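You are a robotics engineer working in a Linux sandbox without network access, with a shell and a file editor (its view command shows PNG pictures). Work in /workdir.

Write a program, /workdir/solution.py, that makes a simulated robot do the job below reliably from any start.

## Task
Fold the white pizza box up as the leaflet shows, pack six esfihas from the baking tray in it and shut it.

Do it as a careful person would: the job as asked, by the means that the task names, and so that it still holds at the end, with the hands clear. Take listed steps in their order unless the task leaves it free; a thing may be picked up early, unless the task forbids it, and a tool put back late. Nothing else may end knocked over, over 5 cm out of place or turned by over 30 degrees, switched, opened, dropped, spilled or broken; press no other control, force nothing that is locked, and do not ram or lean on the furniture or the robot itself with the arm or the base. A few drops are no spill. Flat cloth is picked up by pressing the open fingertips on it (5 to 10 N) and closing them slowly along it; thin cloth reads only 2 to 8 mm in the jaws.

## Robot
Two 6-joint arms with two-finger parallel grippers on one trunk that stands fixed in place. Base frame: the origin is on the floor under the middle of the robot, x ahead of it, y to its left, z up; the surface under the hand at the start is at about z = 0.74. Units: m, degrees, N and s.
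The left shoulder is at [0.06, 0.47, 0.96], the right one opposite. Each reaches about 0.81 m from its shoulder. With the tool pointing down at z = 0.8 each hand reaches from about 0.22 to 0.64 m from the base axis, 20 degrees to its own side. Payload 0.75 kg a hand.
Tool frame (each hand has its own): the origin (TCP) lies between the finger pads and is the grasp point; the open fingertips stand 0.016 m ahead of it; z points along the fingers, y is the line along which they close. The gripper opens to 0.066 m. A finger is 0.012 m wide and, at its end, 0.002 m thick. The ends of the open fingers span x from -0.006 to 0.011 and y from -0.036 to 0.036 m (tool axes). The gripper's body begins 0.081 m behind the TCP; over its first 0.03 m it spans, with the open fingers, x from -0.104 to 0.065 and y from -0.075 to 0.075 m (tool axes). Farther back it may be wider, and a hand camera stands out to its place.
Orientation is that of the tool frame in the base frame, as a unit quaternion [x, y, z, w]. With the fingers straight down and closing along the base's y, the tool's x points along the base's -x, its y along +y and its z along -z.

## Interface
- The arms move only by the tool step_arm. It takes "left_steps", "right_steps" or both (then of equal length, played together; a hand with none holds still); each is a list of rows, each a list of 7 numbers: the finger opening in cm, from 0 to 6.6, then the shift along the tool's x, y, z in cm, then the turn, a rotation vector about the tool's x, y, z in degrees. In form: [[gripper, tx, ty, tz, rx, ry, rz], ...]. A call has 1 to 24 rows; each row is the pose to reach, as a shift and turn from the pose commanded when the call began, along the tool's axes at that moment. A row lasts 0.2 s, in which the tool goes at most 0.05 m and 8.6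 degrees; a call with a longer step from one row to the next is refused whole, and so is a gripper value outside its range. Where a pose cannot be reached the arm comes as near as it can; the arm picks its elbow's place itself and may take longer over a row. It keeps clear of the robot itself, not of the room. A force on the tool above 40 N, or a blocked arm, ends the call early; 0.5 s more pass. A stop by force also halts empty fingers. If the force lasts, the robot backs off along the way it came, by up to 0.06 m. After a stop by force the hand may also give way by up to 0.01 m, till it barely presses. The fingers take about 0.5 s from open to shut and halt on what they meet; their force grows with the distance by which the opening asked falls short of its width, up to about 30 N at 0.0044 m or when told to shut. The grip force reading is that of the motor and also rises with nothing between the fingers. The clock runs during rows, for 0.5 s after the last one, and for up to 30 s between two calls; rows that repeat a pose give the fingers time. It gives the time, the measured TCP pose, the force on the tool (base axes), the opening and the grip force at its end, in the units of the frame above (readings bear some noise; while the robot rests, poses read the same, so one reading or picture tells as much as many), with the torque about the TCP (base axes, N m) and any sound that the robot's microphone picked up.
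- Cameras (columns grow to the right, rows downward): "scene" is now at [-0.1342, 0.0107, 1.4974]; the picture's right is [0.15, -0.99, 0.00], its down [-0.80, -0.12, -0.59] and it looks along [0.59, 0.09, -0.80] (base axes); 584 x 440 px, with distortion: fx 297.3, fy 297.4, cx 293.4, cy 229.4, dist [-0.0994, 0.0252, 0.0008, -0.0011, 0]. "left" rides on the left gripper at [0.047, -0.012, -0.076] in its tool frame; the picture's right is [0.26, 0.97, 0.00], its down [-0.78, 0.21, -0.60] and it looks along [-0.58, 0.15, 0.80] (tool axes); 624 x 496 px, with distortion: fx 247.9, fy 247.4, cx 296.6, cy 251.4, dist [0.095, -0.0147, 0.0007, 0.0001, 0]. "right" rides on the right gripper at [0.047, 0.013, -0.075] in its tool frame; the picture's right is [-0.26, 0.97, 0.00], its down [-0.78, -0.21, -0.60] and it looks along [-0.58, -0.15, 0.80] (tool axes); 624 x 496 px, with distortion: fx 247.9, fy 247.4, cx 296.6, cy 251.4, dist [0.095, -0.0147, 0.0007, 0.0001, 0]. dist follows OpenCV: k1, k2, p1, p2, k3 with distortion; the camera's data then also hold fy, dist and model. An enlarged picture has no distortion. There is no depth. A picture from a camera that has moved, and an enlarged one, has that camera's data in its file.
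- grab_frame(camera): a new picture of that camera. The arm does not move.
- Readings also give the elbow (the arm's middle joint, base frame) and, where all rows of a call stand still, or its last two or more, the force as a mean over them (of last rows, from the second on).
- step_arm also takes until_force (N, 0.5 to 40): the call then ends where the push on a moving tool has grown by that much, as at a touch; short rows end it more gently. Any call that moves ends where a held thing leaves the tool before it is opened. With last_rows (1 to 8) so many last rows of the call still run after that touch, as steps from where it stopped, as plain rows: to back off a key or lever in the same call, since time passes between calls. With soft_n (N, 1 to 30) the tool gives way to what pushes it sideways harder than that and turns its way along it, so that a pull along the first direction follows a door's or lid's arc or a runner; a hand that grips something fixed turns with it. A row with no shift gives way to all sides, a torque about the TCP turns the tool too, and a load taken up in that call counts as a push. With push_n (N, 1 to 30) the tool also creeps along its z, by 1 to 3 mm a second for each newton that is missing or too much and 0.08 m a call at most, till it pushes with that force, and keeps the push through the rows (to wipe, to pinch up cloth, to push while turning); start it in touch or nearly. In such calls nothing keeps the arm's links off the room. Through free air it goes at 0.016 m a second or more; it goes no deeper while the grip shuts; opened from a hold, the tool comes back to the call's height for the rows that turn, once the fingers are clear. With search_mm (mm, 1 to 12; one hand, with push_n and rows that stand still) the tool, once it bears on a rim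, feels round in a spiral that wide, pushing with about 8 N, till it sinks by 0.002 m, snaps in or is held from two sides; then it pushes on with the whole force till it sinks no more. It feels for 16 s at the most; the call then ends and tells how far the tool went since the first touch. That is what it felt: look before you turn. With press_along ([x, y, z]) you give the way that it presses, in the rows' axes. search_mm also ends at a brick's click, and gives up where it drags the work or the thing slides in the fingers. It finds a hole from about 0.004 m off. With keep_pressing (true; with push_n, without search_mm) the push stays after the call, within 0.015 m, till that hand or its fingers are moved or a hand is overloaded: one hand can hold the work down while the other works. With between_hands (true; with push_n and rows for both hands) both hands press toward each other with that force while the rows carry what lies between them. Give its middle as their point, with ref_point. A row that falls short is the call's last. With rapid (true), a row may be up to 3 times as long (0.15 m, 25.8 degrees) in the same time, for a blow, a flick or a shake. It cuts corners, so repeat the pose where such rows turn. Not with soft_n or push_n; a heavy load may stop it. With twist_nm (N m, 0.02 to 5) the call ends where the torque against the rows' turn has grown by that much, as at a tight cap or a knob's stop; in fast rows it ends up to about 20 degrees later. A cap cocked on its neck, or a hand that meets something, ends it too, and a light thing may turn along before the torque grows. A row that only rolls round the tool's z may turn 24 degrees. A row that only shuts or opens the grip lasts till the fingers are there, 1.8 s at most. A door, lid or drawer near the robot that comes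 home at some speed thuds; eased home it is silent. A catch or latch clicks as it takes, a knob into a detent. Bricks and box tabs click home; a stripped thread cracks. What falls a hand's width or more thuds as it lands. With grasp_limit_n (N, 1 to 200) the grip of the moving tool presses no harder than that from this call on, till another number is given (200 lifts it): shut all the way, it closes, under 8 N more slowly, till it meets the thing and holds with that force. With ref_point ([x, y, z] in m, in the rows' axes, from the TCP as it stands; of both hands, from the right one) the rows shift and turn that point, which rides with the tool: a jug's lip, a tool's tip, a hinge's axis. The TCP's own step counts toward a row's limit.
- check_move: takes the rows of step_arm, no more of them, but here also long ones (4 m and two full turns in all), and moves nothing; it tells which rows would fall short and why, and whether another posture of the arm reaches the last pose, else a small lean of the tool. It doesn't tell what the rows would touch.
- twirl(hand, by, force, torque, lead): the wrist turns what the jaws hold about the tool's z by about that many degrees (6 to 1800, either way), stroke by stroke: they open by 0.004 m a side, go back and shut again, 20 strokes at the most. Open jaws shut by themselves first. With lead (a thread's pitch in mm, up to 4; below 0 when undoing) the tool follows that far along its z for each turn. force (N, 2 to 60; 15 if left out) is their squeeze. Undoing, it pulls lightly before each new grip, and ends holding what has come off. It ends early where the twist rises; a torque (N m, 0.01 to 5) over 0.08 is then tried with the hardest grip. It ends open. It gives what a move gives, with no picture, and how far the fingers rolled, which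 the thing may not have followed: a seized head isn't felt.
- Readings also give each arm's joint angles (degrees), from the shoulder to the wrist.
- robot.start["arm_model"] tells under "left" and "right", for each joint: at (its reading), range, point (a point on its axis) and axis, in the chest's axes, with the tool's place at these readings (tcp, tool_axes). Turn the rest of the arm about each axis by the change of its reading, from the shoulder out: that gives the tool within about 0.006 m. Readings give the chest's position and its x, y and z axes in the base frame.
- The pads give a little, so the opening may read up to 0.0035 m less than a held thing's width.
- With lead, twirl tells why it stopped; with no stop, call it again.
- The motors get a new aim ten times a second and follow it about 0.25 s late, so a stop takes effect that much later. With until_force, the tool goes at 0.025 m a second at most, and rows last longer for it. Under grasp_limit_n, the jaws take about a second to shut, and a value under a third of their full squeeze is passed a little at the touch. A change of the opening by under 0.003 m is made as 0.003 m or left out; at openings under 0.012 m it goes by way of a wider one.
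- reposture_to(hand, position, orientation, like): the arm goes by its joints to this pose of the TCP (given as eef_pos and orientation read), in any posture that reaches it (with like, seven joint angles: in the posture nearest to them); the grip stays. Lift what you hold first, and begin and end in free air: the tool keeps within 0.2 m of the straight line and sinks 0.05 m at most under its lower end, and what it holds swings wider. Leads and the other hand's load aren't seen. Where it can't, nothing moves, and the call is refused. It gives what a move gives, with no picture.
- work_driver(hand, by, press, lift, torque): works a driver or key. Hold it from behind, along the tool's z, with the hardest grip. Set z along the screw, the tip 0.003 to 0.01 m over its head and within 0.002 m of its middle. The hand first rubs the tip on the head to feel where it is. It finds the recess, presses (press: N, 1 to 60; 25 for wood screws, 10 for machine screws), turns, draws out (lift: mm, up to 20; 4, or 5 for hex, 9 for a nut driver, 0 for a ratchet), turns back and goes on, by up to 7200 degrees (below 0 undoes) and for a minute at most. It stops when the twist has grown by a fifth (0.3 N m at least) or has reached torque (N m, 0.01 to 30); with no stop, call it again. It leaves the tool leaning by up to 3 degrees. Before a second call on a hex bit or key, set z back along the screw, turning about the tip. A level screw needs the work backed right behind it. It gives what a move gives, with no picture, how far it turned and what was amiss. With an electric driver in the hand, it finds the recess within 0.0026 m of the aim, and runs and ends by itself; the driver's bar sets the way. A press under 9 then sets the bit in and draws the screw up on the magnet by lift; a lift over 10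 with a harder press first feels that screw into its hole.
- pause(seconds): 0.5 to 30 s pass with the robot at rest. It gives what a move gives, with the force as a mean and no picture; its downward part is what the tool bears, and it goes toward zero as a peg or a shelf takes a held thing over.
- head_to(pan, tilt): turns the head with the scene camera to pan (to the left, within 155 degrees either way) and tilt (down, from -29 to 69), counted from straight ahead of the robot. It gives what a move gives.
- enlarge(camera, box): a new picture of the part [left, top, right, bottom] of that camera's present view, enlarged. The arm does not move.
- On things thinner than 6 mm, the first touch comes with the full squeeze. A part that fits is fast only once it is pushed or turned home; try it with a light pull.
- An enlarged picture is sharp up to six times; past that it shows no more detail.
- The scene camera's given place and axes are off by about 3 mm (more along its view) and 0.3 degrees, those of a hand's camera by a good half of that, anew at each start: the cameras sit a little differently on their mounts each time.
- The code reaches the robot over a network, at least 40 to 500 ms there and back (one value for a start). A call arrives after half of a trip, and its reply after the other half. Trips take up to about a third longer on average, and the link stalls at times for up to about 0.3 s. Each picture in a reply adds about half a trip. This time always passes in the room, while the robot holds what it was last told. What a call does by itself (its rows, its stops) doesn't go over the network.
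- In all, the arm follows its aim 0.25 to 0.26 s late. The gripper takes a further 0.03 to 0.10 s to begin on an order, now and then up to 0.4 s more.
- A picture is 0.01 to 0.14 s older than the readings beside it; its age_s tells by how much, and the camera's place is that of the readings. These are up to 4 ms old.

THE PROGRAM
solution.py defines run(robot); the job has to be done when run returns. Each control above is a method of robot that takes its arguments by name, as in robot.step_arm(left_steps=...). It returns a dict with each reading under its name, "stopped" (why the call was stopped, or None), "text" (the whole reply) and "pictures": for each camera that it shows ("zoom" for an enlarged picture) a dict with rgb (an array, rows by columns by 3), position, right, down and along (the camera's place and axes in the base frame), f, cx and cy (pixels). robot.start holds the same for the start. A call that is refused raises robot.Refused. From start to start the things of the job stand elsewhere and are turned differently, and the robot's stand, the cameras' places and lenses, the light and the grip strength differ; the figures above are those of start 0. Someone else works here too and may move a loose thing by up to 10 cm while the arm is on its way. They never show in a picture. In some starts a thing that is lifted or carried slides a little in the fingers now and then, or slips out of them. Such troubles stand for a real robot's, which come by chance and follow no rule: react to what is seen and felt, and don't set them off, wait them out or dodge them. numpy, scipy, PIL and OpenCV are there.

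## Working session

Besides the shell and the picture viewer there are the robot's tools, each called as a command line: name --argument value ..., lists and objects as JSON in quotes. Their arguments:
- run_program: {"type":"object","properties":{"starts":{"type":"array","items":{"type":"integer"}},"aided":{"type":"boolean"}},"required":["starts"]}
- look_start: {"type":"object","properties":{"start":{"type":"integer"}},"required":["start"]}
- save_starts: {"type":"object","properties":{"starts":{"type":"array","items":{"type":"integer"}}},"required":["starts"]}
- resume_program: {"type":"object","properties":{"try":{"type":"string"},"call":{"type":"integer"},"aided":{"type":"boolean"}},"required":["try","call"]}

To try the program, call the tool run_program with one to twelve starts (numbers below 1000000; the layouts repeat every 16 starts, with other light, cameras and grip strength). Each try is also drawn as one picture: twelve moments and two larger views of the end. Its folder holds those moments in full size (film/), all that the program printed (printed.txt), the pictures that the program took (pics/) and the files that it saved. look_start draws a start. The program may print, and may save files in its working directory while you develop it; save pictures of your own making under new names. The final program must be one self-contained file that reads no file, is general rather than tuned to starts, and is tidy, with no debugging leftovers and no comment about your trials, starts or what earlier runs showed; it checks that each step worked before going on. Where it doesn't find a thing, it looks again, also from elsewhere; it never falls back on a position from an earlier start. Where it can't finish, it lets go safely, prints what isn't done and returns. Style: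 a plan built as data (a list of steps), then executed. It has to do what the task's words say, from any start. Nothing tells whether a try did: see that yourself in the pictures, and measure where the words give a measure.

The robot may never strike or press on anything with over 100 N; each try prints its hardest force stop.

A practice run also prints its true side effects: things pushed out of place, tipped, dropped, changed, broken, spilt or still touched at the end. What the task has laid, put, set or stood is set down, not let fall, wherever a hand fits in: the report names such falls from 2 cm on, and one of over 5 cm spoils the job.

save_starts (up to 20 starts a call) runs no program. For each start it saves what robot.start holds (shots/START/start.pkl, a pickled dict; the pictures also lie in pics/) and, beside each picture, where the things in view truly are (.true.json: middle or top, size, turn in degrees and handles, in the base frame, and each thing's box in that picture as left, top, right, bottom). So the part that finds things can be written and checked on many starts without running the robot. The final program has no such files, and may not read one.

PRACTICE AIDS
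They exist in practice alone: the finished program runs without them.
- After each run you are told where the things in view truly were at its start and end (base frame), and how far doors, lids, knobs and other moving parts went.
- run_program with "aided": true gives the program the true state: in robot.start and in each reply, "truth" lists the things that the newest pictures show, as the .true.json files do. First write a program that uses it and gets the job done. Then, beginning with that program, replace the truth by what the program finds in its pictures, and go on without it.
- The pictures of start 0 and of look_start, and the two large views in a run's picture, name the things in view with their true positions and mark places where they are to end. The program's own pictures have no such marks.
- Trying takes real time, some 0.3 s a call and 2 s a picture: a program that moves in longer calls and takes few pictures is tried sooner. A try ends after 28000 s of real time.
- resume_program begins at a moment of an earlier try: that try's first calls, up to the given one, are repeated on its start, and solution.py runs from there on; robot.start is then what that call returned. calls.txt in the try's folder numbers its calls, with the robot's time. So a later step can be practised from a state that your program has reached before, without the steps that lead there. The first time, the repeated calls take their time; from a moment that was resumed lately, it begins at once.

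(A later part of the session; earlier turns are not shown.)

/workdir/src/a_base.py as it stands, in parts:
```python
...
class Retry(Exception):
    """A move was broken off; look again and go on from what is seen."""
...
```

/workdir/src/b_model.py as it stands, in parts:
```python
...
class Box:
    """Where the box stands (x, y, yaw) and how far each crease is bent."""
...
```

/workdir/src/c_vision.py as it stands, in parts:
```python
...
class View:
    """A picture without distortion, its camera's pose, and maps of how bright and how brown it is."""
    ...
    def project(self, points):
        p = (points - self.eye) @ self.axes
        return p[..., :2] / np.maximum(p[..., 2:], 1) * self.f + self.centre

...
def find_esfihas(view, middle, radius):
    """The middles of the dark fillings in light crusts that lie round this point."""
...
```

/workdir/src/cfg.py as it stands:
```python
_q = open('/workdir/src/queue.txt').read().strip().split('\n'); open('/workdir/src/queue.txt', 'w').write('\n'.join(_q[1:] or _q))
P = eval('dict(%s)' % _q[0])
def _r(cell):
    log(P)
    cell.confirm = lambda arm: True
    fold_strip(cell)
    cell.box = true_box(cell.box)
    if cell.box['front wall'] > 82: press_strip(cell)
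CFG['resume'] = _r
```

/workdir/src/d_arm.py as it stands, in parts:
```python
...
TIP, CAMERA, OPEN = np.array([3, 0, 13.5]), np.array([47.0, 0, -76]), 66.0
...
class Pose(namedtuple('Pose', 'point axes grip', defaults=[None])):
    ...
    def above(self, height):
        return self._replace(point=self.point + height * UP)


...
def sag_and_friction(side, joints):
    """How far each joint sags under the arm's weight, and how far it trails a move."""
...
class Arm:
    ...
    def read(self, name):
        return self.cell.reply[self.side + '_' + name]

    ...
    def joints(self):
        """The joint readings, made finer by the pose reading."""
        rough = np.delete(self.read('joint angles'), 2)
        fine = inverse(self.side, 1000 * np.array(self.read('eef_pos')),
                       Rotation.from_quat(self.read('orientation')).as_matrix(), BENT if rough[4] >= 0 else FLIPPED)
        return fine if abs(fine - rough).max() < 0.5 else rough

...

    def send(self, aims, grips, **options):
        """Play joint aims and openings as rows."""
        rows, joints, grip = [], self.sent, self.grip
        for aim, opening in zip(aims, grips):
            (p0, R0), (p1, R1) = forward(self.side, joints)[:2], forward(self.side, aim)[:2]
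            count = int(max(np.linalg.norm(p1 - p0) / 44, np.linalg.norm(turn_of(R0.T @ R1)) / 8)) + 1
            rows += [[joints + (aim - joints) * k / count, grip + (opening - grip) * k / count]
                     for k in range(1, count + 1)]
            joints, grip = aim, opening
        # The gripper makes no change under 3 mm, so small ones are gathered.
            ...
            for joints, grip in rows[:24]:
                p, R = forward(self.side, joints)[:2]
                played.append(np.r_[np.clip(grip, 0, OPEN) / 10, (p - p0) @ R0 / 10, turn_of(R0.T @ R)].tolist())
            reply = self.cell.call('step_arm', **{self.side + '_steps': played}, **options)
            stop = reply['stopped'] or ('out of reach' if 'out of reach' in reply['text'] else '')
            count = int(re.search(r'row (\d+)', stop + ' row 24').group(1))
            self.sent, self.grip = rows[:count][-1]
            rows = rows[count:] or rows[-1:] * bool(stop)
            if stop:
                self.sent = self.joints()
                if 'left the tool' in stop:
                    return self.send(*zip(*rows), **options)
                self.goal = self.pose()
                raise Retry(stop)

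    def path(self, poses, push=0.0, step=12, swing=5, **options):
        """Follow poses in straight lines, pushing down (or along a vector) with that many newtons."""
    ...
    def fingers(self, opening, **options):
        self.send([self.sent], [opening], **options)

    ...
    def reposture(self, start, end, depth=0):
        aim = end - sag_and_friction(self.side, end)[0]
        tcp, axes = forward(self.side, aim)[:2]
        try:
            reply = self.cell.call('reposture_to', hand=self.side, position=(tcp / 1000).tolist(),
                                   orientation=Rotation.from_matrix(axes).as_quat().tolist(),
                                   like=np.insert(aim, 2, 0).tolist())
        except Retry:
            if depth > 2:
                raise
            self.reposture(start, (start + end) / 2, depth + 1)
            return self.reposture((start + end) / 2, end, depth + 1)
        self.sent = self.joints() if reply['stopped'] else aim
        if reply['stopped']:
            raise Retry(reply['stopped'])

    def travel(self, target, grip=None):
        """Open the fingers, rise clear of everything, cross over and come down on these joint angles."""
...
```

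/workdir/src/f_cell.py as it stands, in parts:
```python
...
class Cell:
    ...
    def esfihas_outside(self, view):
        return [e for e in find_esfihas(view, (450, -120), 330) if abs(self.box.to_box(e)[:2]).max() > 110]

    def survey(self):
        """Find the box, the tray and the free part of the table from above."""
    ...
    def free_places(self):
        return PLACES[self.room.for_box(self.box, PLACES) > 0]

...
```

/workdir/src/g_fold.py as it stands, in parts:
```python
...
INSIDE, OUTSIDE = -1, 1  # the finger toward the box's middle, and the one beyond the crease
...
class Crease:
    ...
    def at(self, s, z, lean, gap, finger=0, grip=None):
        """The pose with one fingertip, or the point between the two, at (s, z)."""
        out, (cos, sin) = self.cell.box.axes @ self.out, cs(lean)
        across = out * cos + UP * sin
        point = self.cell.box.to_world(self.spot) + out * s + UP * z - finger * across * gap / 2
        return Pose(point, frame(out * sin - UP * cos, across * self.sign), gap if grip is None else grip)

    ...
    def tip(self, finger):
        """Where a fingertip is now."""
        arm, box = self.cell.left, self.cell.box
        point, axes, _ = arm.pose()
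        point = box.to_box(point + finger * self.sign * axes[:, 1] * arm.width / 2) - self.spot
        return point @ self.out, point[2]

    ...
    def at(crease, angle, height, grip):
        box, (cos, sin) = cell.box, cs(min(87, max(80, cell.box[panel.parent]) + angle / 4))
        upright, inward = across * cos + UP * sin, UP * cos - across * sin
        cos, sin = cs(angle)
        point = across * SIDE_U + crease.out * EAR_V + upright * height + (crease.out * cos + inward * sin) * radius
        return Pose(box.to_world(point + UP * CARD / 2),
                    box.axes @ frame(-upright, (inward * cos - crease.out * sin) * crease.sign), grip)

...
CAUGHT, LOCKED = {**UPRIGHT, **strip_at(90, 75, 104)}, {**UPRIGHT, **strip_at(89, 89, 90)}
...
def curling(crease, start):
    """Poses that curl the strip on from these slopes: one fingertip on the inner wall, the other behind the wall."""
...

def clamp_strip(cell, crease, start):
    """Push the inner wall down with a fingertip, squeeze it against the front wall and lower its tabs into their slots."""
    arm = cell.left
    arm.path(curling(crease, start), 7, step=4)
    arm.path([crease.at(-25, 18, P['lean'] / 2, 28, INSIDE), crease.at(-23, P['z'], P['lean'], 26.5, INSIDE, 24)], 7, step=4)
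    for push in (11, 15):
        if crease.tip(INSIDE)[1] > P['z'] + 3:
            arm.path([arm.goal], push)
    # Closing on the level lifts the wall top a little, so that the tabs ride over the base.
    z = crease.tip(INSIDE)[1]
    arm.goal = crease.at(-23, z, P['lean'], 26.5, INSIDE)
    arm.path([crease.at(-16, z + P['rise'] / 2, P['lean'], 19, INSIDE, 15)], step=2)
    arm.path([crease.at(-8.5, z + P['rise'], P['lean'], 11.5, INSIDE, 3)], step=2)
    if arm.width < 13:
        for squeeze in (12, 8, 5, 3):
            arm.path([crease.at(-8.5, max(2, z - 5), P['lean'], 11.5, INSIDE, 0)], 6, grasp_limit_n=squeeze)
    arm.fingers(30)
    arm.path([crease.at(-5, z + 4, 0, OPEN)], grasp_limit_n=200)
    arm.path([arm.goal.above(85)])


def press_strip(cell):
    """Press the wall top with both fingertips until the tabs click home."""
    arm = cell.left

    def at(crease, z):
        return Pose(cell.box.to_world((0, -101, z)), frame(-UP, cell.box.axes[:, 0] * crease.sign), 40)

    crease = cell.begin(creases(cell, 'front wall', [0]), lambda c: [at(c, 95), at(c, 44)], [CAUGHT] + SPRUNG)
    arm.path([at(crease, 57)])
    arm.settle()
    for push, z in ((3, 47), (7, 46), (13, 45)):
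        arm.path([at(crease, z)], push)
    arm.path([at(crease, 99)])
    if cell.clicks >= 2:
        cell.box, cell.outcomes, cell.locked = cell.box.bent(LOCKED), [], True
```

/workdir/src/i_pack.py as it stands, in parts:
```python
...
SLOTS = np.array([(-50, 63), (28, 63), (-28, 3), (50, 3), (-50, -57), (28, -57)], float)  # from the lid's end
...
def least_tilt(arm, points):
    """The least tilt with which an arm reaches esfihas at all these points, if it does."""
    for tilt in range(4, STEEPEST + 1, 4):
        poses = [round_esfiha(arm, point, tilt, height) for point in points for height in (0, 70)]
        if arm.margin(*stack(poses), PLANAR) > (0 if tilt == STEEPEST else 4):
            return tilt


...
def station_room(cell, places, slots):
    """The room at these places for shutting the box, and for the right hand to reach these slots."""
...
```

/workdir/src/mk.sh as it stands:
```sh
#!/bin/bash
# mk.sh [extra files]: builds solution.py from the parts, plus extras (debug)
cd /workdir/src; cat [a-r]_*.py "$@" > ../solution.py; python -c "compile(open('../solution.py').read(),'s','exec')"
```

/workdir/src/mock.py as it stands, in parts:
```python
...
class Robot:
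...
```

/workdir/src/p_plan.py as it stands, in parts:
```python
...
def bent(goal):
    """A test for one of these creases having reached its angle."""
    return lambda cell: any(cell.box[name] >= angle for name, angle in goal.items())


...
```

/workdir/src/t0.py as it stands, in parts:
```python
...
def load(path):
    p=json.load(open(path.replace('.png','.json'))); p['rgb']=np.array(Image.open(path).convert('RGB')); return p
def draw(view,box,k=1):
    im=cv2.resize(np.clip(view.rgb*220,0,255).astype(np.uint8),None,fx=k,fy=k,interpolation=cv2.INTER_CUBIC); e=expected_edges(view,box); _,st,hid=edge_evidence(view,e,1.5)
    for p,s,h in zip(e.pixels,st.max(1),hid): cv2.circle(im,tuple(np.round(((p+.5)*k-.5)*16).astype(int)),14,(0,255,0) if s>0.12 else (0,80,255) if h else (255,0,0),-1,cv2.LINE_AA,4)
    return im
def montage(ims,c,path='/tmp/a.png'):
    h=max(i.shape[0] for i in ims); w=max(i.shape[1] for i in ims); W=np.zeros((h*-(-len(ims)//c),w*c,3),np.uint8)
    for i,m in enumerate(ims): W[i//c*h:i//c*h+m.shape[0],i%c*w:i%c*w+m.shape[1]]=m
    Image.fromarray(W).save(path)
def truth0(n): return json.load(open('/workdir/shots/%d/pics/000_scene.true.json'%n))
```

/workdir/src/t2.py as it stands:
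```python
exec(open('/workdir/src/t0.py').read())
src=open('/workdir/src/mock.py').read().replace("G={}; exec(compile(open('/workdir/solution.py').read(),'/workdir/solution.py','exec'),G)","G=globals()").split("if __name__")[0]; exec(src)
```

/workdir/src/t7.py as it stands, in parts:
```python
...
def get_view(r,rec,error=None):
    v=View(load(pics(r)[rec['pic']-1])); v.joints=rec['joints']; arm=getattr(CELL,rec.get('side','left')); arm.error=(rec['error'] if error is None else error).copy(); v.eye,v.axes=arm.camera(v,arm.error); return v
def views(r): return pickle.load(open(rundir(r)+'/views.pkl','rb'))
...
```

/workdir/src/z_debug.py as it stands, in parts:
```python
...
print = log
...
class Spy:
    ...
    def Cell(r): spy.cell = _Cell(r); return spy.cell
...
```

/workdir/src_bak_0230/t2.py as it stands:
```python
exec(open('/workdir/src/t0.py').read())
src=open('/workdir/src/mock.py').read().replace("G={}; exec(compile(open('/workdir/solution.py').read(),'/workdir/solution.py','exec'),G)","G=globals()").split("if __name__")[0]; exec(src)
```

```bash
cd /workdir/src; python - <<'EOF'
s=open('g_fold.py').read()
old=s[s.index('def clamp_strip'):s.index('def press_strip')]
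new='''def clamp_strip(cell, crease, start):
    """Push the inner wall down with a fingertip, squeeze it to the front wall and lower its tabs into their slots."""
    arm, lean = cell.left, 12
    arm.path(curling(crease, start), 7, step=4)
    arm.path([crease.at(-25, 18, lean / 2, 28, INSIDE), crease.at(-23, 9, lean, 27, INSIDE, 24.5)], 7, step=4)
    if crease.tip(INSIDE)[1] > 13:
        arm.path([arm.goal], 14)
    # The leaning fingers lift the inner wall as they close, so that its tabs ride over the base.
    z = max(6, crease.tip(INSIDE)[1])
    arm.goal = crease.at(-23, z, lean, 27, INSIDE)
    arm.path([crease.at(-16, z, lean, 19.5, INSIDE, 15), crease.at(-8.5, z, lean, 12, INSIDE, 0)], step=2)
    arm.fingers(0)
    if arm.width < 15:
        for squeeze in (12, 8, 5, 3):
            arm.path([crease.at(-8.5, z - 4, lean, 12, INSIDE, 0)], 3 + 0.4 * arm.read('gripper_force'),
                     grasp_limit_n=squeeze)
    arm.fingers(30)
    arm.path([crease.at(-5, z + 4, 0, OPEN)], grasp_limit_n=200)
    arm.path([arm.goal.above(85)])


'''
open('g_fold.py','w').write(s.replace(old,new))
s=open('d_arm.py').read()
s=s.replace('''            if stop:
                self.sent = self.joints()
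''','''            if stop:
                self.resync()
''')
s=s.replace('''        self.sent = self.joints() if reply['stopped'] else aim
        if reply['stopped']:
            raise Retry(reply['stopped'])
''','''        self.sent = aim
        if reply['stopped']:
            self.resync()
            raise Retry(reply['stopped'])
''')
s=s.replace('''    def send(self, aims, grips, **options):
''','''    def resync(self):
        """After a stop the command is the pose that the arm had then; it has sagged from there since."""
        self.sent = self.joints() - 0.8 * sag_and_friction(self.side, self.joints())[0]

    def send(self, aims, grips, **options):
''')
open('d_arm.py','w').write(s)
EOF
echo > cfg.py; ./mk.sh z_debug.py
cat > /tmp/q.py <<'EOF'
exec(open('/workdir/src/t4.py').read().split("if __name__")[0])
for n in range(16):
    r=Robot(n); cell=Cell(r); b=[t for t in truth0(n)['things'] if t['name']=='white pizza box'][0]
    view=View(pickle.load(open('/workdir/over/%d.pkl'%n,'rb'))); cell.box=Box((b['centre'][0]*1000,b['centre'][1]*1000,b['yaw']))
    es=cell.esfihas_outside(view); cell.room.survey(view,cell.box,es)
    cell.box=cell.box.bent({**LOCKED,'near back ear':85,'far back ear':85,'back wall':10,'near wing':89,'far wing':89,'flap':58})
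    P=cell.free_places(); out=[]
    for k in (0,2,4):
        room=station_room(cell,P,SLOTS[k:]); out.append('%s %.0f n%d'%(P[room.argmax()],room.max(),(room>1).sum()))
    print(n,out,'left reach',sum(bool(least_tilt(cell.left,[e])) for e in es),'right',[least_tilt(cell.right,[e]) for e in es])
EOF
python /tmp/q.py
```

```text
0 ['[350.  20. -15.] 6 n32', '[360.  60. -20.] 10 n122', '[360.  80. -20.] 11 n259'] left reach 0 right [4, 4, 4, 4, 4, 8]
1 ['[520. 600.  35.] -17 n0', '[520. 600.  35.] -17 n0', '[370. 200. -15.] -8 n0'] left reach 5 right [8, 4, 4, 4, 4, 4]
2 ['[330.  60.   0.] 1 n0', '[350.  80. -15.] 7 n33', '[360. 120. -15.] 9 n120'] left reach 1 right [4, 4, 4, 4, 4, 4]
3 ['[340.  40.  -5.] 3 n6', '[340.  80.  -5.] 4 n28', '[350. 140. -10.] 7 n70'] left reach 0 right [4, 4, 4, 4, 4, 4]
4 ['[370. 520.  15.] -18 n0', '[340. 120. -10.] -1 n0', '[350. 140. -10.] 7 n48'] left reach 3 right [4, 4, 4, 4, 4, 4]
5 ['[370.  40. -20.] 0 n0', '[380.  60. -20.] 8 n13', '[380. 120. -15.] 8 n96'] left reach 0 right [12, 4, 20, 4, 4, 4]
6 ['[350.  20. -20.] 5 n11', '[350.  60. -15.] 8 n67', '[350. 120. -15.] 9 n145'] left reach 0 right [4, 4, 4, 4, 4, 4]
7 ['[420. 520.  20.] -18 n0', '[420. 520.  20.] -18 n0', '[320. 180.   5.] 1 n0'] left reach 4 right [4, 8, 4, 4, 4, 8]
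8 ['[320. 100.  -5.] -12 n0', '[330. 100.   0.] 2 n1', '[350. 140. -15.] 9 n72'] left reach 2 right [4, 16, 4, 4, 8, 4]
9 ['[350.  40. -15.] 3 n8', '[360.  60. -15.] 8 n52', '[360. 120. -15.] 9 n129'] left reach 0 right [4, 24, 28, 4, 4, 8]
10 ['[350.  40. -20.] 3 n3', '[360.  60. -20.] 9 n46', '[360.  80. -20.] 11 n182'] left reach 0 right [4, 4, 4, 8, 4, 4]
11 ['[370. 520.  15.] -18 n0', '[370. 520.  15.] -18 n0', '[340. 160.  -5.] 5 n14'] left reach 4 right [4, 4, 4, 4, 4, 4]
12 ['[340.  60.   5.] -1 n0', '[350.  80. -20.] 8 n28', '[360. 100. -20.] 10 n174'] left reach 0 right [4, 4, 4, 4, 4, 4]
13 ['[330.  80.   5.] -5 n0', '[350.  80. -10.] 6 n24', '[360. 120. -15.] 9 n108'] left reach 1 right [4, 4, 4, 4, 4, 4]
14 ['[520. 600.  35.] -17 n0', '[320. 120.   0.] -1 n0', '[340. 140. -10.] 7 n66'] left reach 3 right [4, 4, 4, 8, 4, 4]
15 ['[350.  40. -15.] 3 n9', '[360.  60. -20.] 10 n111', '[360.  60. -20.] 10 n271'] left reach 0 right [4, 4, 4, 4, 4, 4]
```

resume_program --try "085_start5" --call 459 --aided true

```text
start 5: the program ran to its end; ended at 1726 s after 609 calls; force stops 0; side effects: none; picture: runs/093_start5/film.png
truly, at the start (base frame, m): white pizza box middle [0.481, 0.239, 0.741], turned -4.0 degrees; esfiha middle [0.495, -0.109, 0.753], turned -127.0 degrees; white pizza box inside top [0.481, 0.241, 0.743], turned -4.0 degrees; esfiha middle [0.576, -0.273, 0.753], turned 123.0 degrees; esfiha middle [0.511, -0.224, 0.753], turned 23.0 degrees; esfiha middle [0.446, -0.175, 0.753], turned -77.0 degrees; esfiha middle [0.56, -0.159, 0.753], turned -27.0 degrees; esfiha middle [0.626, -0.208, 0.753], turned 73.0 degrees; white pizza box left front ear middle [0.35, 0.117, 0.741], turned to 0.0 degrees (shut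 90.0, open 0.0); baking tray middle [0.536, -0.191, 0.744], turned -127.0 degrees; white pizza box wall top middle [0.471, 0.086, 0.741], turned to 0.0 degrees (shut 90.0, open 0.0); white pizza box inner wall middle [0.469, 0.062, 0.741], turned to 0.0 degrees (shut 90.0, open 0.0); white pizza box front wall middle [0.473, 0.111, 0.741], turned to -0.0 degrees (shut 90.0, open 0.0); white pizza box left side middle [0.358, 0.247, 0.741], turned to 0.0 degrees (shut 90.0, open 0.0); white pizza box right front ear middle [0.595, 0.101, 0.741], turned to 0.0 degrees (shut 90.0, open 0.0); white pizza box left back ear middle [0.366, 0.374, 0.741], turned to 0.0 degrees (shut 90.0, open 0.0)
truly, at the end (base frame, m): white pizza box middle [0.385, 0.12, 0.741], turned -16.0 degrees; esfiha middle [0.354, 0.196, 0.752], turned -96.0 degrees; white pizza box inside top [0.385, 0.122, 0.743], turned -16.0 degrees; esfiha middle [0.345, 0.204, 0.77], turned 7.0 degrees; esfiha middle [0.427, 0.175, 0.752], turned 128.0 degrees; esfiha middle [0.354, 0.196, 0.788], turned -44.0 degrees; esfiha middle [0.512, -0.223, 0.753], turned 23.0 degrees; white pizza box wall top middle [0.356, 0.021, 0.784], turned to 91.9 degrees (shut 90.0, open 0.0); white pizza box right side middle [0.483, 0.092, 0.763], turned to 89.3 degrees (shut 90.0, open 0.0); white pizza box inner wall middle [0.357, 0.024, 0.763], turned to 87.1 degrees (shut 90.0, open 0.0); white pizza box front wall middle [0.355, 0.017, 0.763], turned to 89.3 degrees (shut 90.0, open 0.0); white pizza box right back ear middle [0.489, 0.2, 0.763], turned to 84.7 degrees (shut 90.0, open 0.0); white pizza box left back ear middle [0.34, 0.242, 0.762], turned to 85.4 degrees (shut 90.0, open 0.0); white pizza box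 back wall middle [0.42, 0.243, 0.745], turned to 9.7 degrees (shut 90.0, open 0.0); white pizza box lid middle [0.454, 0.36, 0.762], turned to -2.5 degrees (shut 90.0, open 0.0); white pizza box right lid wing middle [0.548, 0.334, 0.779], turned to 90.5 degrees (shut 90.0, open 0.0)
truly, parts that move: white pizza box left front ear turns from 90 (shut) to 0 (open) degrees: 0 at the start, 0 to 105.5 on the way, 89.6 at the end; white pizza box wall top turns from 90 (shut) to 0 (open) degrees: 0 at the start, 0 to 98.5 on the way, 91.9 at the end; white pizza box inner wall turns from 90 (shut) to 0 (open) degrees: 0 at the start, 0 to 109.3 on the way, 87.1 at the end; white pizza box front wall turns from 90 (shut) to 0 (open) degrees: -0 at the start, -0 to 92.6 on the way, 89.3 at the end; white pizza box left side turns from 90 (shut) to 0 (open) degrees: 0 at the start, 0 to 91.8 on the way, 91 at the end; white pizza box right front ear turns from 90 (shut) to 0 (open) degrees: 0 at the start, 0 to 106.2 on the way, 89.5 at the end; white pizza box left back ear turns from 90 (shut) to 0 (open) degrees: 0 at the start, 0 to 89.4 on the way, 85.4 at the end; white pizza box right side turns from 90 (shut) to 0 (open) degrees: 73.6 at the start, 73.6 to 90.5 on the way, 89.3 at the end
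done calls 607 real 835 iw=87 wt=92 fw=89 nfe=90 ffe=90 ns=91 fs=89 nbe=85 fbe=85 bw=10 nW=90 fW=90 f=55
```

```bash
cd /workdir; cat runs/093_start5/log.txt | cut -c1-170 | grep -E -v "^   [0-9]+ (roll_strip|settle|reposture|swing)" | head -150
```

```text
RESUMED /workdir/state2/800.30_0.3804.pkl 800.1 [376.2 438.8   0.4] [ 0.  46.9  4.3  4.3 -0.9  1.   0.6 75.1 76.3 85.5  1.2 73.6 73.5 84.3  0.3]
STEP fold_strip call 0 real 0
 confirm left False 3 pic 1 t 805 place 376 439 0 d 0.8 -0.0 -0.7   
   4 fingers l @ -1 -175 98 e 0 2 6 F -1 2 2 g 65.5 0N  box 375 439 1  
 LOOK 7 pic 2 t 809 place 377 439 1 d 1.5 0.3 -0.5   
 hover fw 0 -106 -1 +1 9 pic 2 t 812 place 377 439 1 d 1.5 0.3 -0.5   
   20 clamp_strip l @ 3 -93 33 e -2 -1 1 F 5 -4 3 g 28.5 4N iw=26 wt=98 fw=91 nfe=93 ffe=93 box 372 435 0  
   21 clamp_strip l @ 4 -95 13 e -1 -3 1 F -0 -2 16 g 29.0 8N iw=58 wt=97 nfe=92 ffe=91 box 372 435 0  
   22 clamp_strip l @ 3 -104 14 e 1 -0 2 F -8 3 11 g 11.5 33N iw=109 wt=71 nfe=90 ffe=90 box 373 439 1  
   23 fingers l @ 3 -104 14 e 1 -0 2 F -4 2 7 g 11.5 33N  box 374 439 1  
   24 clamp_strip l @ 3 -104 8 e 1 -1 1 F 4 -1 19 g 13.5 14N iw=101 wt=80 box 374 439 1  ['heard: click, click']
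   25 clamp_strip l @ 2 -104 6 e -1 -0 -2 F 5 -2 8 g 13.0 7N  box 373 439 1  
   26 clamp_strip l @ 2 -104 6 e -3 0 -1 F 1 0 -4 g 12.7 6N  box 372 440 0  
   27 clamp_strip l @ 2 -104 7 e -1 1 -1 F -2 0 -3 g 12.7 4N  box 373 440 1  
   28 fingers l @ 2 -110 8 e 1 -0 0 F -2 -0 -1 g 29.7 0N iw=99 fw=89 box 374 445 1  
   29 clamp_strip l @ -0 -117 14 e -1 0 0 F -6 3 2 g 66.0 0N  box 374 455 1  
   30 clamp_strip l @ -0 -117 100 e -1 1 1 F -1 1 -4 g 66.0 0N  box 374 455 1  
 LOOK 35 pic 4 t 858 place 377 457 1 d 2.3 2.5 -0.2 fw=88 wt=90 iw=107 ns=90 nfe=86 fs=89 ffe=86  BAD nfe 86/90 iw 107/99 wt 90/80
STEP press_strip call 35 real 68
 hover fw 0 -106 +1 +1 38 pic 5 t 869 place 377 457 1 d 2.8 2.4 -0.2   BAD nfe 86/90
   39 press_strip l @ 3 -99 58 e 0 -1 1 F 1 -0 3 g 40.0 0N  box 374 455 1  
   42 press_strip l @ 1 -99 48 e -2 0 1 F -0 2 13 g 39.8 0N  box 374 455 1  
   43 press_strip l @ 0 -98 47 e -1 0 1 F -9 3 16 g 39.0 0N iw=90 wt=89 box 375 455 1  
   44 press_strip l @ 0 -98 47 e -1 1 2 F 0 0 27 g 39.3 0N iw=87 wt=92 box 375 455 1  
   45 press_strip l @ 1 -98 99 e -1 1 0 F -0 -0 -4 g 40.0 0N  box 375 455 1  
   46 fingers l @ 1 -98 101 e 0 1 2 F -2 1 -3 g 66.0 0N  box 375 455 1  
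 LOOK 49 pic 6 t 881 place 377 456 1 d 1.9 1.5 -0.3   
STEP rock back wall call 49 real 84
 hover bw -76 106 +1 +1 52 pic 7 t 884 place 377 455 1 d 1.7 0.5 -0.1   
   53 rock l @ -75 105 16 e -1 -2 -1 F 1 2 2 g 30.0 0N  box 375 455 1  
   54 rock l @ -74 104 16 e -1 2 -0 F 2 4 2 g 1.8 33N nbe=89 box 374 456 1  
   55 rock l @ -74 105 15 e -1 2 3 F -5 2 22 g 2.0 34N ns=92 box 374 456 1 1 
   56 rock l @ -74 84 13 e 0 4 2 F -6 -2 21 g 2.0 33N nbe=88 fbe=86 bw=45 box 373 487 0 45 
   57 rock l @ -73 104 15 e -0 1 3 F 1 3 9 g 1.8 33N fbe=85 bw=12 l=-1 box 374 456 1  
   58 rock l @ -74 102 16 e -1 -0 0 F 1 1 -5 g 19.8 0N nbe=86 box 374 456 1  
   59 rock l @ -74 106 74 e -1 -0 -1 F -1 0 -4 g 19.8 0N  box 374 456 1  
   60 fingers l @ -73 106 76 e 0 0 1 F -2 -2 -2 g 66.0 0N  box 374 456 1  
 LOOK 65 pic 9 t 906 place 375 455 0 d 0.6 -1.1 -0.7 bw=10  BAD fw 95/89
STEP bend_tab far wing call 65 real 108
 MOVE
 hover fs 102 0 +1 +1 68 pic 10 t 918 place 376 454 0 d 2.0 -1.5 -0.9   BAD fw 95/89
   69 move_box l @ 103 -4 19 e -0 -1 1 F -4 1 3 g 32.0 0N  box 374 456 1  
   70 move_box l @ 103 -4 19 e 0 -1 0 F -4 1 3 g 2.0 33N  box 374 456 1  
   71 fingers l @ 103 -4 19 e 0 -1 0 F -4 -0 3 g 2.0 33N  box 374 456 1  
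   72 move_box l @ 103 -2 19 e -1 0 1 F 2 0 4 g 1.8 33N  box 337 402 5  
   73 move_box l @ 102 -2 73 e -2 -0 1 F -1 -0 -4 g 31.8 0N  box 336 402 5  
   74 fingers l @ 103 -2 73 e -1 -0 2 F 0 -0 -4 g 65.8 0N  box 336 402 5  
 LOOK 77 pic 11 t 931 place 336 401 5 d -0.3 -1.3 -0.1   BAD fw 95/89
STEP bend_tab far wing call 77 real 131
 confirm left False 80 pic 12 t 935 place 336 401 5 d -0.3 -1.3 -0.1   BAD l 1/-2
   81 fingers l @ 127 292 97 e 2 -1 5 F -3 -1 2 g 65.8 0N  box 336 402 5  
 LOOK 84 pic 13 t 938 place 338 403 5 d 1.6 1.4 -0.2   BAD l 1/-2
 hover fW 98 295 -1 +1 86 pic 13 t 941 place 338 403 5 d 1.6 1.4 -0.2   BAD l 1/-2
   87 slide_in l @ 124 296 36 e -2 0 1 F 2 0 2 g 54.0 0N  box 336 402 5  
   91 slide_in l @ 98 296 30 e 1 0 1 F 10 5 -4 g 54.0 0N  box 336 402 5  
   92 bend_tab l @ 120 297 10 e -1 0 2 F -10 -5 9 g 8.5 21N bw=7 fW=27 box 325 398 6 6 
   93 bend_tab l @ 92 297 14 e 2 6 6 F 1 1 11 g 4.3 7N l=0 fW=121 box 331 410 3 7 
   94 release l @ 102 298 12 e 4 1 2 F -4 -2 8 g 2.0 33N fW=76 box 346 400 6 8 
   95 release l @ 98 298 10 e 0 -0 0 F -4 -3 3 g 15.8 0N l=-3 fW=64 box 346 399 6 4 
   96 release l @ 113 297 66 e -0 -1 2 F -1 -1 -4 g 15.8 0N bw=8 box 346 399 6  
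   97 fingers l @ 115 297 68 e 3 -0 4 F 7 4 -3 g 65.8 0N  box 346 399 6  
 LOOK 102 pic 15 t 967 place 346 399 6 d -0.0 0.7 0.0 fW=62  
STEP draw_over far wing call 102 real 163
 hover fW 98 295 -1 +1 105 pic 16 t 976 place 346 400 6 d -0.4 1.7 -0.1   
   106 draw_over l @ 92 297 16 e -1 0 1 F 2 0 1 g 65.8 0N  box 346 399 6 3 
   107 touch l @ 93 297 11 e 0 1 -0 F -6 -2 2 g 65.8 0N  box 346 399 6 4 
   108 touch l @ 92 296 5 e -0 0 6 F -3 -2 16 g 66.0 1N l=-0 box 346 400 6 8 
   109 draw_over l @ 92 296 5 e -1 0 1 F 0 1 24 g 65.5 0N  box 346 400 6 8 
   110 draw_over l @ 69 297 7 e -1 2 1 F -4 -0 21 g 15.5 1N fW=172 box 346 400 6 8 
   111 draw_over l @ 99 298 5 e -0 3 1 F -3 -1 18 g 66.0 0N fW=91 box 346 399 7 8 
   112 draw_over l @ 98 297 61 e 0 -1 0 F -2 0 -5 g 66.0 0N l=-2 box 346 398 6  
 LOOK 117 pic 18 t 1000 place 346 399 6 d -0.2 0.7 0.1 fW=89  
STEP bend_tab near wing call 117 real 192
 MOVE
 hover fs 102 0 +1 +1 120 pic 19 t 1012 place 346 400 6 d 0.1 1.8 0.0   
   121 move_box l @ 103 2 19 e 1 1 1 F 1 -1 3 g 31.5 0N  box 346 398 6  
   122 move_box l @ 104 2 19 e 1 0 0 F 3 1 8 g 1.8 33N  box 346 398 6 1 
   123 fingers l @ 104 2 19 e 1 0 0 F 0 1 4 g 1.8 34N  box 346 398 6 1 
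   124 move_box l @ 103 3 19 e -1 0 0 F -2 1 6 g 1.8 34N  box 347 398 -25  
   125 move_box l @ 106 2 70 e 1 -1 -1 F -1 1 -4 g 31.8 0N  box 347 398 -25  
   126 fingers l @ 105 3 71 e -0 -0 -1 F -1 0 -4 g 65.8 0N  box 347 398 -25  
 LOOK 129 pic 20 t 1024 place 348 400 -25 d 0.5 2.1 0.0   
STEP bend_tab near wing call 129 real 213
 hover nW -98 260 +1 +1 132 pic 21 t 1028 place 349 399 -25 d 1.5 1.6 -0.3   
   133 slide_in l @ -126 262 21 e 1 -1 0 F -2 -3 4 g 43.0 0N  box 347 398 -25  
   134 slide_in l @ -106 265 16 e -4 3 1 F -6 -3 6 g 43.0 0N  box 347 398 -25  
   135 bend_tab l @ -106 265 15 e 1 -0 0 F 2 4 2 g 2.2 33N bw=10 nW=50 box 347 395 -25 9 
   136 bend_tab l @ -84 267 17 e 3 2 2 F -4 -1 12 g 1.8 34N l=-0 nW=125 box 347 395 -25 10 
   137 release l @ -98 267 20 e 1 1 2 F 4 3 2 g 1.8 33N nW=74 box 344 395 -25 10 
   138 release l @ -97 268 18 e 1 0 1 F 1 0 4 g 15.8 0N bw=8 l=-3 nW=63 box 343 394 -25 1 
   139 release l @ -112 267 65 e -1 -1 1 F -0 -1 -4 g 15.8 0N  box 343 394 -25  
   140 fingers l @ -112 267 66 e -1 -1 2 F 0 0 -4 g 65.8 0N  box 343 394 -25  
 LOOK 145 pic 23 t 1050 place 345 394 -25 d 2.0 0.1 -0.6 nW=65  BAD fW 94/91
STEP draw_over near wing call 145 real 240
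 hover nW -98 260 +1 +1 148 pic 24 t 1059 place 345 394 -26 d 1.3 0.7 -0.6   BAD fW 94/91
   149 draw_over l @ -91 263 15 e -2 1 0 F 0 1 3 g 65.8 0N  box 343 394 -25 3 
   150 touch l @ -88 262 11 e 0 -1 0 F -5 -2 3 g 65.8 0N  box 343 394 -25 4 
   151 touch l @ -89 261 5 e 0 -0 6 F -6 -4 19 g 65.0 0N l=0 box 344 395 -25 8 
   152 draw_over l @ -89 261 4 e 0 0 1 F -3 -1 28 g 65.3 0N  box 344 395 -25 8 
   153 draw_over l @ -63 261 7 e 0 1 2 F 5 1 16 g 15.8 1N nW=172 box 342 396 -25 8 
   154 draw_over l @ -88 262 5 e 0 1 2 F 5 2 6 g 65.8 1N nW=91 box 342 396 -25 8 
   155 draw_over l @ -94 263 60 e -1 0 -0 F 0 -0 -4 g 65.5 0N l=-2 box 342 394 -25  
 LOOK 160 pic 26 t 1082 place 345 394 -25 d 2.2 0.2 -0.4 nW=91  BAD fW 96/91
STEP bend_tab flap call 160 real 270
 MOVE
 hover fs 102 0 +1 +1 163 pic 27 t 1094 place 344 396 -25 d 2.1 1.7 -0.4   
   164 move_box l @ 101 3 19 e -2 1 0 F 1 -1 3 g 32.0 0N  box 342 394 -25  
   165 move_box l @ 103 2 19 e -1 0 0 F -6 3 2 g 1.8 33N  box 341 394 -25  
   166 fingers l @ 102 2 18 e -1 0 -0 F -6 3 2 g 1.8 33N  box 342 394 -25  
   167 move_box l @ 103 3 18 e 1 1 -0 F 0 -1 5 g 1.8 33N  box 339 398 0  
   168 move_box l @ 103 2 70 e -0 0 -1 F -1 1 -4 g 31.8 0N  box 339 398 0  
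   169 fingers l @ 103 2 71 e 0 0 -1 F -2 1 -5 g 65.8 0N  box 339 398 0  
 LOOK 172 pic 28 t 1106 place 339 401 0 d 0.1 2.8 0.1   
STEP bend_tab flap call 172 real 291
 hover f 0 350 +1 +1 175 pic 29 t 1110 place 340 400 0 d 0.8 2.5 0.1   BAD fW 96/91
   176 slide_in l @ -0 377 36 e -0 -0 1 F 1 1 3 g 54.8 0N  box 339 398 0  
   180 slide_in l @ -1 348 30 e -1 -0 1 F 4 7 -5 g 54.8 0N  box 339 398 0  
   181 bend_tab l @ 2 355 8 e -1 -1 -1 F -4 -7 4 g 3.7 7N l=-1 f=45 box 336 400 0 7 
   182 bend_tab l @ -0 350 7 e -4 -2 -3 F -1 -1 9 g 3.5 6N f=107 box 342 396 1 8 
   183 release l @ 2 353 7 e -2 -1 -3 F -4 -4 3 g 3.0 4N f=73 box 335 399 0 8 
   184 release l @ 4 354 10 e -1 -0 0 F 0 0 -4 g 16.0 0N l=-2 f=55 box 334 399 0 6 
   185 release l @ 5 364 64 e 1 -2 -0 F -1 -1 -4 g 16.0 0N  box 335 402 0  
   186 fingers l @ 5 364 64 e 1 -1 -0 F 0 -1 -5 g 66.0 0N  box 335 402 0  
 LOOK 191 pic 31 t 1134 place 337 402 -0 d 1.5 0.4 -0.1 f=52  
STEP measure_right call 191 real 320
 MOVE
 hover fs 102 0 +1 +1 194 pic 32 t 1146 place 337 402 -0 d 2.1 0.7 -0.4   
   195 move_box l @ 103 -2 19 e -1 -2 1 F 1 -0 3 g 32.5 0N  box 335 402 0  
   196 move_box l @ 104 -0 19 e 0 1 0 F -6 -0 3 g 2.0 33N  box 335 403 0  
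   197 fingers l @ 103 -0 19 e 0 1 0 F -5 1 2 g 2.0 33N  box 336 403 0  
   198 move_box l @ 103 -1 19 e -1 1 1 F -9 9 5 g 2.0 33N  box 388 143 -15  
   199 move_box l @ 104 -2 70 e 0 1 -1 F 1 0 -4 g 32.0 0N  box 388 143 -15  
   200 fingers l @ 103 -2 71 e 0 0 -0 F 3 -2 -4 g 66.0 0N  box 388 143 -15  
 LOOK 203 pic 33 t 1161 place 389 144 -15 d 1.0 0.8 -0.2   
STEP measure_right call 203 real 346
MEASURED right [-0.  -0.2  0.7 -0.7  1.  -1.1  8.1  2.8 -0.8  4.4  0.3  0.4  0.1 -0.   0. ] box [389.3 143.6 -15.1] [388.3 142.8 -14.9]
 LOOK 226 pic 41 t 1211 place 390 145 -15 d 1.6 1.7 -0.5   
STEP pack_esfiha call 226 real 378
   233 come_down r @ 172 -212 31 e 1 -1 1 F 1 1 2 g 66.0 0N  box 388 143 -15  
   237 come_down r @ 171 -213 16 e 0 -1 1 F 0 1 3 g 66.0 0N  box 388 143 -15  
   238 come_down r @ 171 -209 7 e 0 2 6 F -7 -7 9 g 66.0 0N  box 388 143 -15  
   239 pack_esfiha r @ 171 -211 9 e -0 1 0 F -1 0 -5 g 66.0 0N  box 388 143 -15  
   240 fingers r @ 174 -210 12 e 2 2 3 F 3 3 -0 g 49.8 4N  box 388 143 -15  
   241 pack_esfiha r @ -51 -53 59 e -2 -1 -1 F -6 -13 2 g 49.8 3N  box 388 143 -15  
 confirm right True 242 pic 44 t 1234 place 390 146 -15 d 1.5 2.7 -0.3   
   243 come_down r @ -49 -53 28 e 0 -2 -2 F -4 -7 2 g 49.8 4N  box 388 143 -15  
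   247 come_down r @ -50 -50 15 e -1 -0 -0 F -0 -1 3 g 49.8 4N  box 388 142 -15  
   248 come_down r @ -47 -47 12 e 0 4 11 F -4 -11 9 g 49.8 4N  box 387 142 -16  
   249 fingers r @ -39 -46 9 e 0 4 -3 F -2 -4 6 g 63.8 0N  box 380 142 -18  
   250 pack_esfiha r @ -38 -52 86 e 1 -1 -1 F -0 0 -4 g 63.8 0N  box 380 143 -18  
```

```bash
cd /workdir; sed -n '/call 226 real/,$p' runs/093_start5/log.txt | cut -c1-200 | grep -E -v "^   [0-9]+ (settle|reposture|swing)" | sed -n '14,75p'; sed -n '/call 226 real/,$p' runs/093_start5/log.txt | grep -v "^   " | cut -c1-150 | tail -32
```

```text
 LOOK 254 pic 45 t 1250 place 382 144 -18 d 1.6 1.3 0.1   
STEP pack_esfiha call 254 real 409
 MOVE
 confirm left True 257 pic 46 t 1257 place 382 143 -18 d 1.9 0.1 -0.0   
 hover fs 102 0 +1 +1 257 pic 46 t 1257 place 382 143 -18 d 1.9 0.1 -0.0   
   258 move_box l @ 102 -0 17 e -2 -1 -2 F -3 2 2 g 31.5 0N  box 380 143 -18  
   259 move_box l @ 102 -1 18 e -0 1 -1 F 10 -9 -1 g 1.8 32N  box 381 143 -17  
   260 fingers l @ 103 -1 18 e 0 1 -1 F 9 -9 1 g 1.8 33N  box 381 143 -17  
   261 move_box l @ 103 0 18 e -0 2 -0 F -5 3 2 g 1.8 33N  box 389 142 -15 1 
   262 move_box l @ 103 -2 73 e 0 -0 1 F 5 -3 -3 g 31.8 0N  box 389 142 -15  
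   263 fingers l @ 103 -2 73 e -0 -0 2 F 4 -3 -2 g 65.8 0N  box 389 142 -15  
 LOOK 266 pic 47 t 1269 place 390 143 -15 d 0.9 1.0 0.0   BAD wt 88/92
STEP pack_esfiha call 266 real 428
   273 come_down r @ 246 -243 31 e 0 -1 1 F 1 2 3 g 63.8 0N  box 389 142 -15  
   277 come_down r @ 244 -244 15 e -1 -2 -0 F -0 -1 2 g 63.8 0N  box 389 142 -15  
   278 come_down r @ 246 -241 7 e 0 1 6 F -8 -6 7 g 63.8 0N  box 389 142 -15  
   279 pack_esfiha r @ 246 -241 11 e 1 2 2 F 9 6 -5 g 63.8 0N  box 389 142 -15  
   280 fingers r @ 244 -243 11 e -1 -1 2 F 2 1 0 g 49.5 5N  box 389 142 -15  
   281 pack_esfiha r @ -52 -53 60 e -3 0 0 F -6 -11 1 g 49.5 4N  box 389 142 -15  
 confirm right True 282 pic 50 t 1293 place 390 144 -15 d 1.0 2.4 0.2   BAD wt 88/92
   283 come_down r @ -49 -52 30 e -0 -0 -0 F -6 -11 3 g 49.8 5N  box 389 142 -15  
   284 come_down r @ -48 -48 26 e 1 4 11 F -1 -1 10 g 49.5 4N  box 389 142 -15  
again: something is in the way
   285 fingers r @ -51 -47 26 e -2 1 -0 F -2 -3 10 g 57.3 0N  box 389 142 -15  
   286 let_go r @ -51 -64 79 e 0 -0 0 F 5 13 -3 g 57.5 0N  box 389 142 -15  
   287 fingers r @ -51 -65 78 e 0 -2 0 F 6 12 -2 g 65.5 0N  box 389 142 -15  
 LOOK 291 pic 51 t 1306 place 391 143 -15 d 1.6 1.3 0.1  packed [[-41.0, -53.0]] BAD wt 88/92
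  true es [[-42.0, -57.0, 12.0], [-51.0, -53.0, 30.0], [212.0, -322.0, 13.0], [136.0, -291.0, 13.0], [318.0, -278.0, 13.0], [288.0, -353.0, 13.0]]
STEP pack_esfiha call 291 real 458
   298 come_down l @ -40 -56 30 e -0 2 1 F -2 0 2 g 65.8 0N  box 389 142 -15  
   301 come_down l @ -41 -52 16 e 0 1 2 F 0 0 4 g 65.8 0N bw=10 box 388 138 -14  
   302 come_down l @ -41 -47 6 e 0 -0 5 F -4 6 12 g 65.8 0N  box 386 133 -13  
   303 pack_esfiha l @ -43 -47 7 e -1 0 -1 F 2 -2 -5 g 65.8 0N  box 386 133 -13  
   304 fingers l @ -42 -50 10 e 0 -3 2 F 4 -5 -0 g 50.5 2N  box 387 133 -13  
   305 pack_esfiha l @ -47 76 58 e -1 1 -1 F 6 -5 -4 g 50.5 2N  box 387 133 -13  
 confirm left True 306 pic 54 t 1326 place 390 143 -14 d 2.7 10.3 -1.2   BAD wt 88/92
   307 come_down l @ -49 74 30 e -2 -0 0 F 2 -1 2 g 50.5 2N  box 387 133 -13  
   310 come_down l @ -48 74 14 e -0 0 0 F 2 0 2 g 50.5 2N  box 387 133 -13  
   311 come_down l @ -48 74 5 e 0 -1 5 F -8 7 12 g 50.8 3N  box 387 133 -13  
   312 fingers l @ -47 77 5 e 2 -2 0 F -6 4 12 g 63.3 0N  box 387 129 -13  
   313 pack_esfiha l @ -49 80 79 e -1 1 -1 F -1 -1 -4 g 63.8 0N  box 386 129 -13  
 LOOK 316 pic 55 t 1339 place 388 131 -13 d 1.8 1.9 -0.2  packed [[-57.0, 83.0]] BAD wt 88/92
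  true es [[-48.0, 71.0, 12.0], [-56.0, 74.0, 30.0], [202.0, -315.0, 13.0], [127.0, -282.0, 13.0], [310.0, -275.0, 13.0], [277.0, -349.0, 13.0]]
STEP pack_esfiha call 316 real 488
again: the esfiha has moved
   323 fingers l @ -55 87 78 e -0 -0 -1 F -4 3 1 g 63.8 0N  box 386 129 -13  
   324 let_go l @ -59 89 133 e -1 1 -1 F 0 -1 -5 g 63.8 0N  box 386 129 -13  
 LOOK 326 pic 58 t 1351 place 389 130 -13 d 2.4 1.5 -0.2  packed [[-55.0, 84.0]] BAD wt 88/92
  true es [[-49.0, 71.0, 12.0], [-57.0, 75.0, 30.0], [201.0, -315.0, 13.0], [126.0, -282.0, 13.0], [309.0, -275.0, 13.0], [276.0, -349.0, 13.0]]
STEP pack_esfiha call 326 real 497
   333 come_down l @ -46 76 30 e -1 1 1 F -3 5 2 g 63.8 0N  box 386 129 -13  
   337 come_down l @ -45 75 14 e -0 -0 -0 F 1 -1 3 g 63.8 0N  box 386 129 -13  
   338 come_down l @ -45 75 5 e -0 -0 4 F -1 2 15 g 63.5 0N  box 386 129 -13  
   339 pack_esfiha l @ -44 75 8 e 1 -0 1 F 0 -0 -4 g 63.8 0N  box 386 129 -13  
   340 fingers l @ -45 74 8 e 1 -1 2 F 1 -2 -1 g 49.0 3N  box 387 129 -13  
   341 pack_esfiha l @ -50 64 57 e -2 -0 -1 F -4 3 -1 g 49.5 5N  box 387 129 -13  
 confirm left True 342 pic 61 t 1372 place 388 130 -13 d 0.9 1.6 -0.1   BAD wt 88/92
   343 come_down l @ -49 65 30 e -0 0 0 F 1 -1 1 g 49.5 4N  box 387 129 -13  
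   344 come_down l @ -49 66 15 e -0 1 1 F 1 -0 1 g 49.5 4N  box 387 129 -13  
   345 come_down l @ -48 64 5 e 1 -1 5 F -6 5 13 g 50.0 3N  box 387 128 -13  
   346 fingers l @ -52 58 5 e 2 -3 0 F -6 4 10 g 63.5 0N  box 392 131 -13  
   347 pack_esfiha l @ -53 64 79 e 0 2 -1 F -2 1 -5 g 64.0 0N  box 392 131 -13  
 LOOK 452 pic 78 t 1518 place 387 127 -15 d 2.1 1.3 -0.2  packed [[-46.0, -49.0], [-54.0, 67.0]] BAD wt 87/92
  true es [[-54.0, 63.0, 12.0], [-62.0, 68.0, 30.0], [-48.0, -50.0, 12.0], [137.0, -274.0, 13.0], [213.0, -304.0, 13.0], [289.0, -335.0, 13.0]]
STEP pack_esfiha call 452 real 644
 confirm left True 468 pic 81 t 1540 place 388 127 -15 d 1.2 0.7 -0.2   BAD wt 87/92
 LOOK 479 pic 82 t 1552 place 392 130 -15 d 1.2 1.1 -0.4  packed [[25.0, 64.0], [-62.0, 76.0]] BAD wt 87/92
  true es [[-55.0, 60.0, 12.0], [-63.0, 66.0, 30.0], [23.0, 62.0, 12.0], [135.0, -277.0, 13.0], [211.0, -307.0, 13.0], [287.0, -338.0, 13.0]]
STEP pack_esfiha call 479 real 676
 confirm left True 492 pic 85 t 1570 place 392 130 -15 d 1.4 1.0 -0.3   BAD wt 87/92
 LOOK 502 pic 86 t 1582 place 397 133 -15 d 1.7 1.4 -0.4  packed [[24.0, 62.0], [-61.0, 74.0]] BAD wt 86/92
  true es [[-51.0, 60.0, 12.0], [-60.0, 65.0, 30.0], [23.0, 61.0, 12.0], [130.0, -282.0, 13.0], [206.0, -312.0, 13.0], [282.0, -343.0, 13.0]]
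STEP pack_esfiha call 502 real 706
again: the esfiha has moved
 LOOK 512 pic 89 t 1595 place 397 133 -15 d 1.8 0.8 -0.5  packed [[24.0, 62.0], [-60.0, 75.0]] BAD wt 86/92
  true es [[-52.0, 61.0, 12.0], [-60.0, 65.0, 30.0], [23.0, 61.0, 12.0], [131.0, -281.0, 13.0], [207.0, -311.0, 13.0], [283.0, -342.0, 13.0]]
STEP pack_esfiha call 512 real 717
 confirm left True 528 pic 92 t 1615 place 397 132 -16 d 1.3 1.2 -0.6   BAD wt 86/92
 LOOK 539 pic 93 t 1628 place 395 127 -15 d 1.9 1.2 -0.0  packed [[26.0, 64.0], [-60.0, 77.0]] BAD wt 86/92
  true es [[-51.0, 63.0, 12.0], [-60.0, 68.0, 30.0], [24.0, 63.0, 12.0], [129.0, -276.0, 13.0], [204.0, -307.0, 13.0], [280.0, -338.0, 13.0]]
STEP pack_esfiha call 539 real 749
 confirm left True 553 pic 96 t 1647 place 395 126 -15 d 0.5 1.6 -0.3   
 LOOK 561 pic 97 t 1658 place 394 121 -15 d 1.8 0.7 -0.6  packed [[25.0, 65.0], [-55.0, 66.0]] 
  true es [[-52.0, 63.0, 12.0], [-61.0, 67.0, 30.0], [23.0, 63.0, 12.0], [126.0, -272.0, 13.0], [202.0, -303.0, 13.0], [277.0, -335.0, 13.0]]
STEP pack_esfiha call 561 real 776
 confirm right True 574 pic 100 t 1678 place 394 123 -14 d 1.2 2.5 -0.4   
 LOOK 585 pic 101 t 1694 place 388 123 -17 d 1.3 0.7 -0.7  packed [[24.0, 63.0], [-46.0, -52.0]] 
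  true es [[-51.0, 63.0, 12.0], [-60.0, 68.0, 30.0], [24.0, 64.0, 12.0], [-48.0, -51.0, 12.0], [219.0, -294.0, 13.0], [296.0, -324.0, 13.0]]
STEP pack_esfiha call 585 real 809
 confirm left True 599 pic 104 t 1713 place 387 122 -16 d 0.7 1.3 -0.6   
again: something is in the way
 LOOK 607 pic 105 t 1723 place 396 148 -17 d 9.8 27.3 -0.6  packed [[24.0, 38.0]] 
  true es [[-53.0, 35.0, 12.0], [-64.0, 40.0, 30.0], [23.0, 36.0, 12.0], [-53.0, 35.0, 48.0], [218.0, -322.0, 13.0], [294.0, -351.0, 13.0]]
GAVE UP pack six esfihas
```

```bash
cd /workdir/src; cat > /tmp/q.py <<'EOF'
exec(open('/workdir/src/t7.py').read())
r='093_start5'; V={x['pic']:x for x in views(r)}; ims=[]
for p in (43,44,45,47,82,101):
    v=get_view(r,V[p]); b=Box(V[p]['place'],V[p]['angles']); im=draw(v,b)
    for e in find_esfihas(v,b.origin if p!=43 else (500,-110),140): cv2.circle(im,tuple(v.project(e).astype(int)),4,(0,255,255),-1)
    ims.append(im)
montage(ims,3)
EOF
python /tmp/q.py
```

```text
(no output)
```

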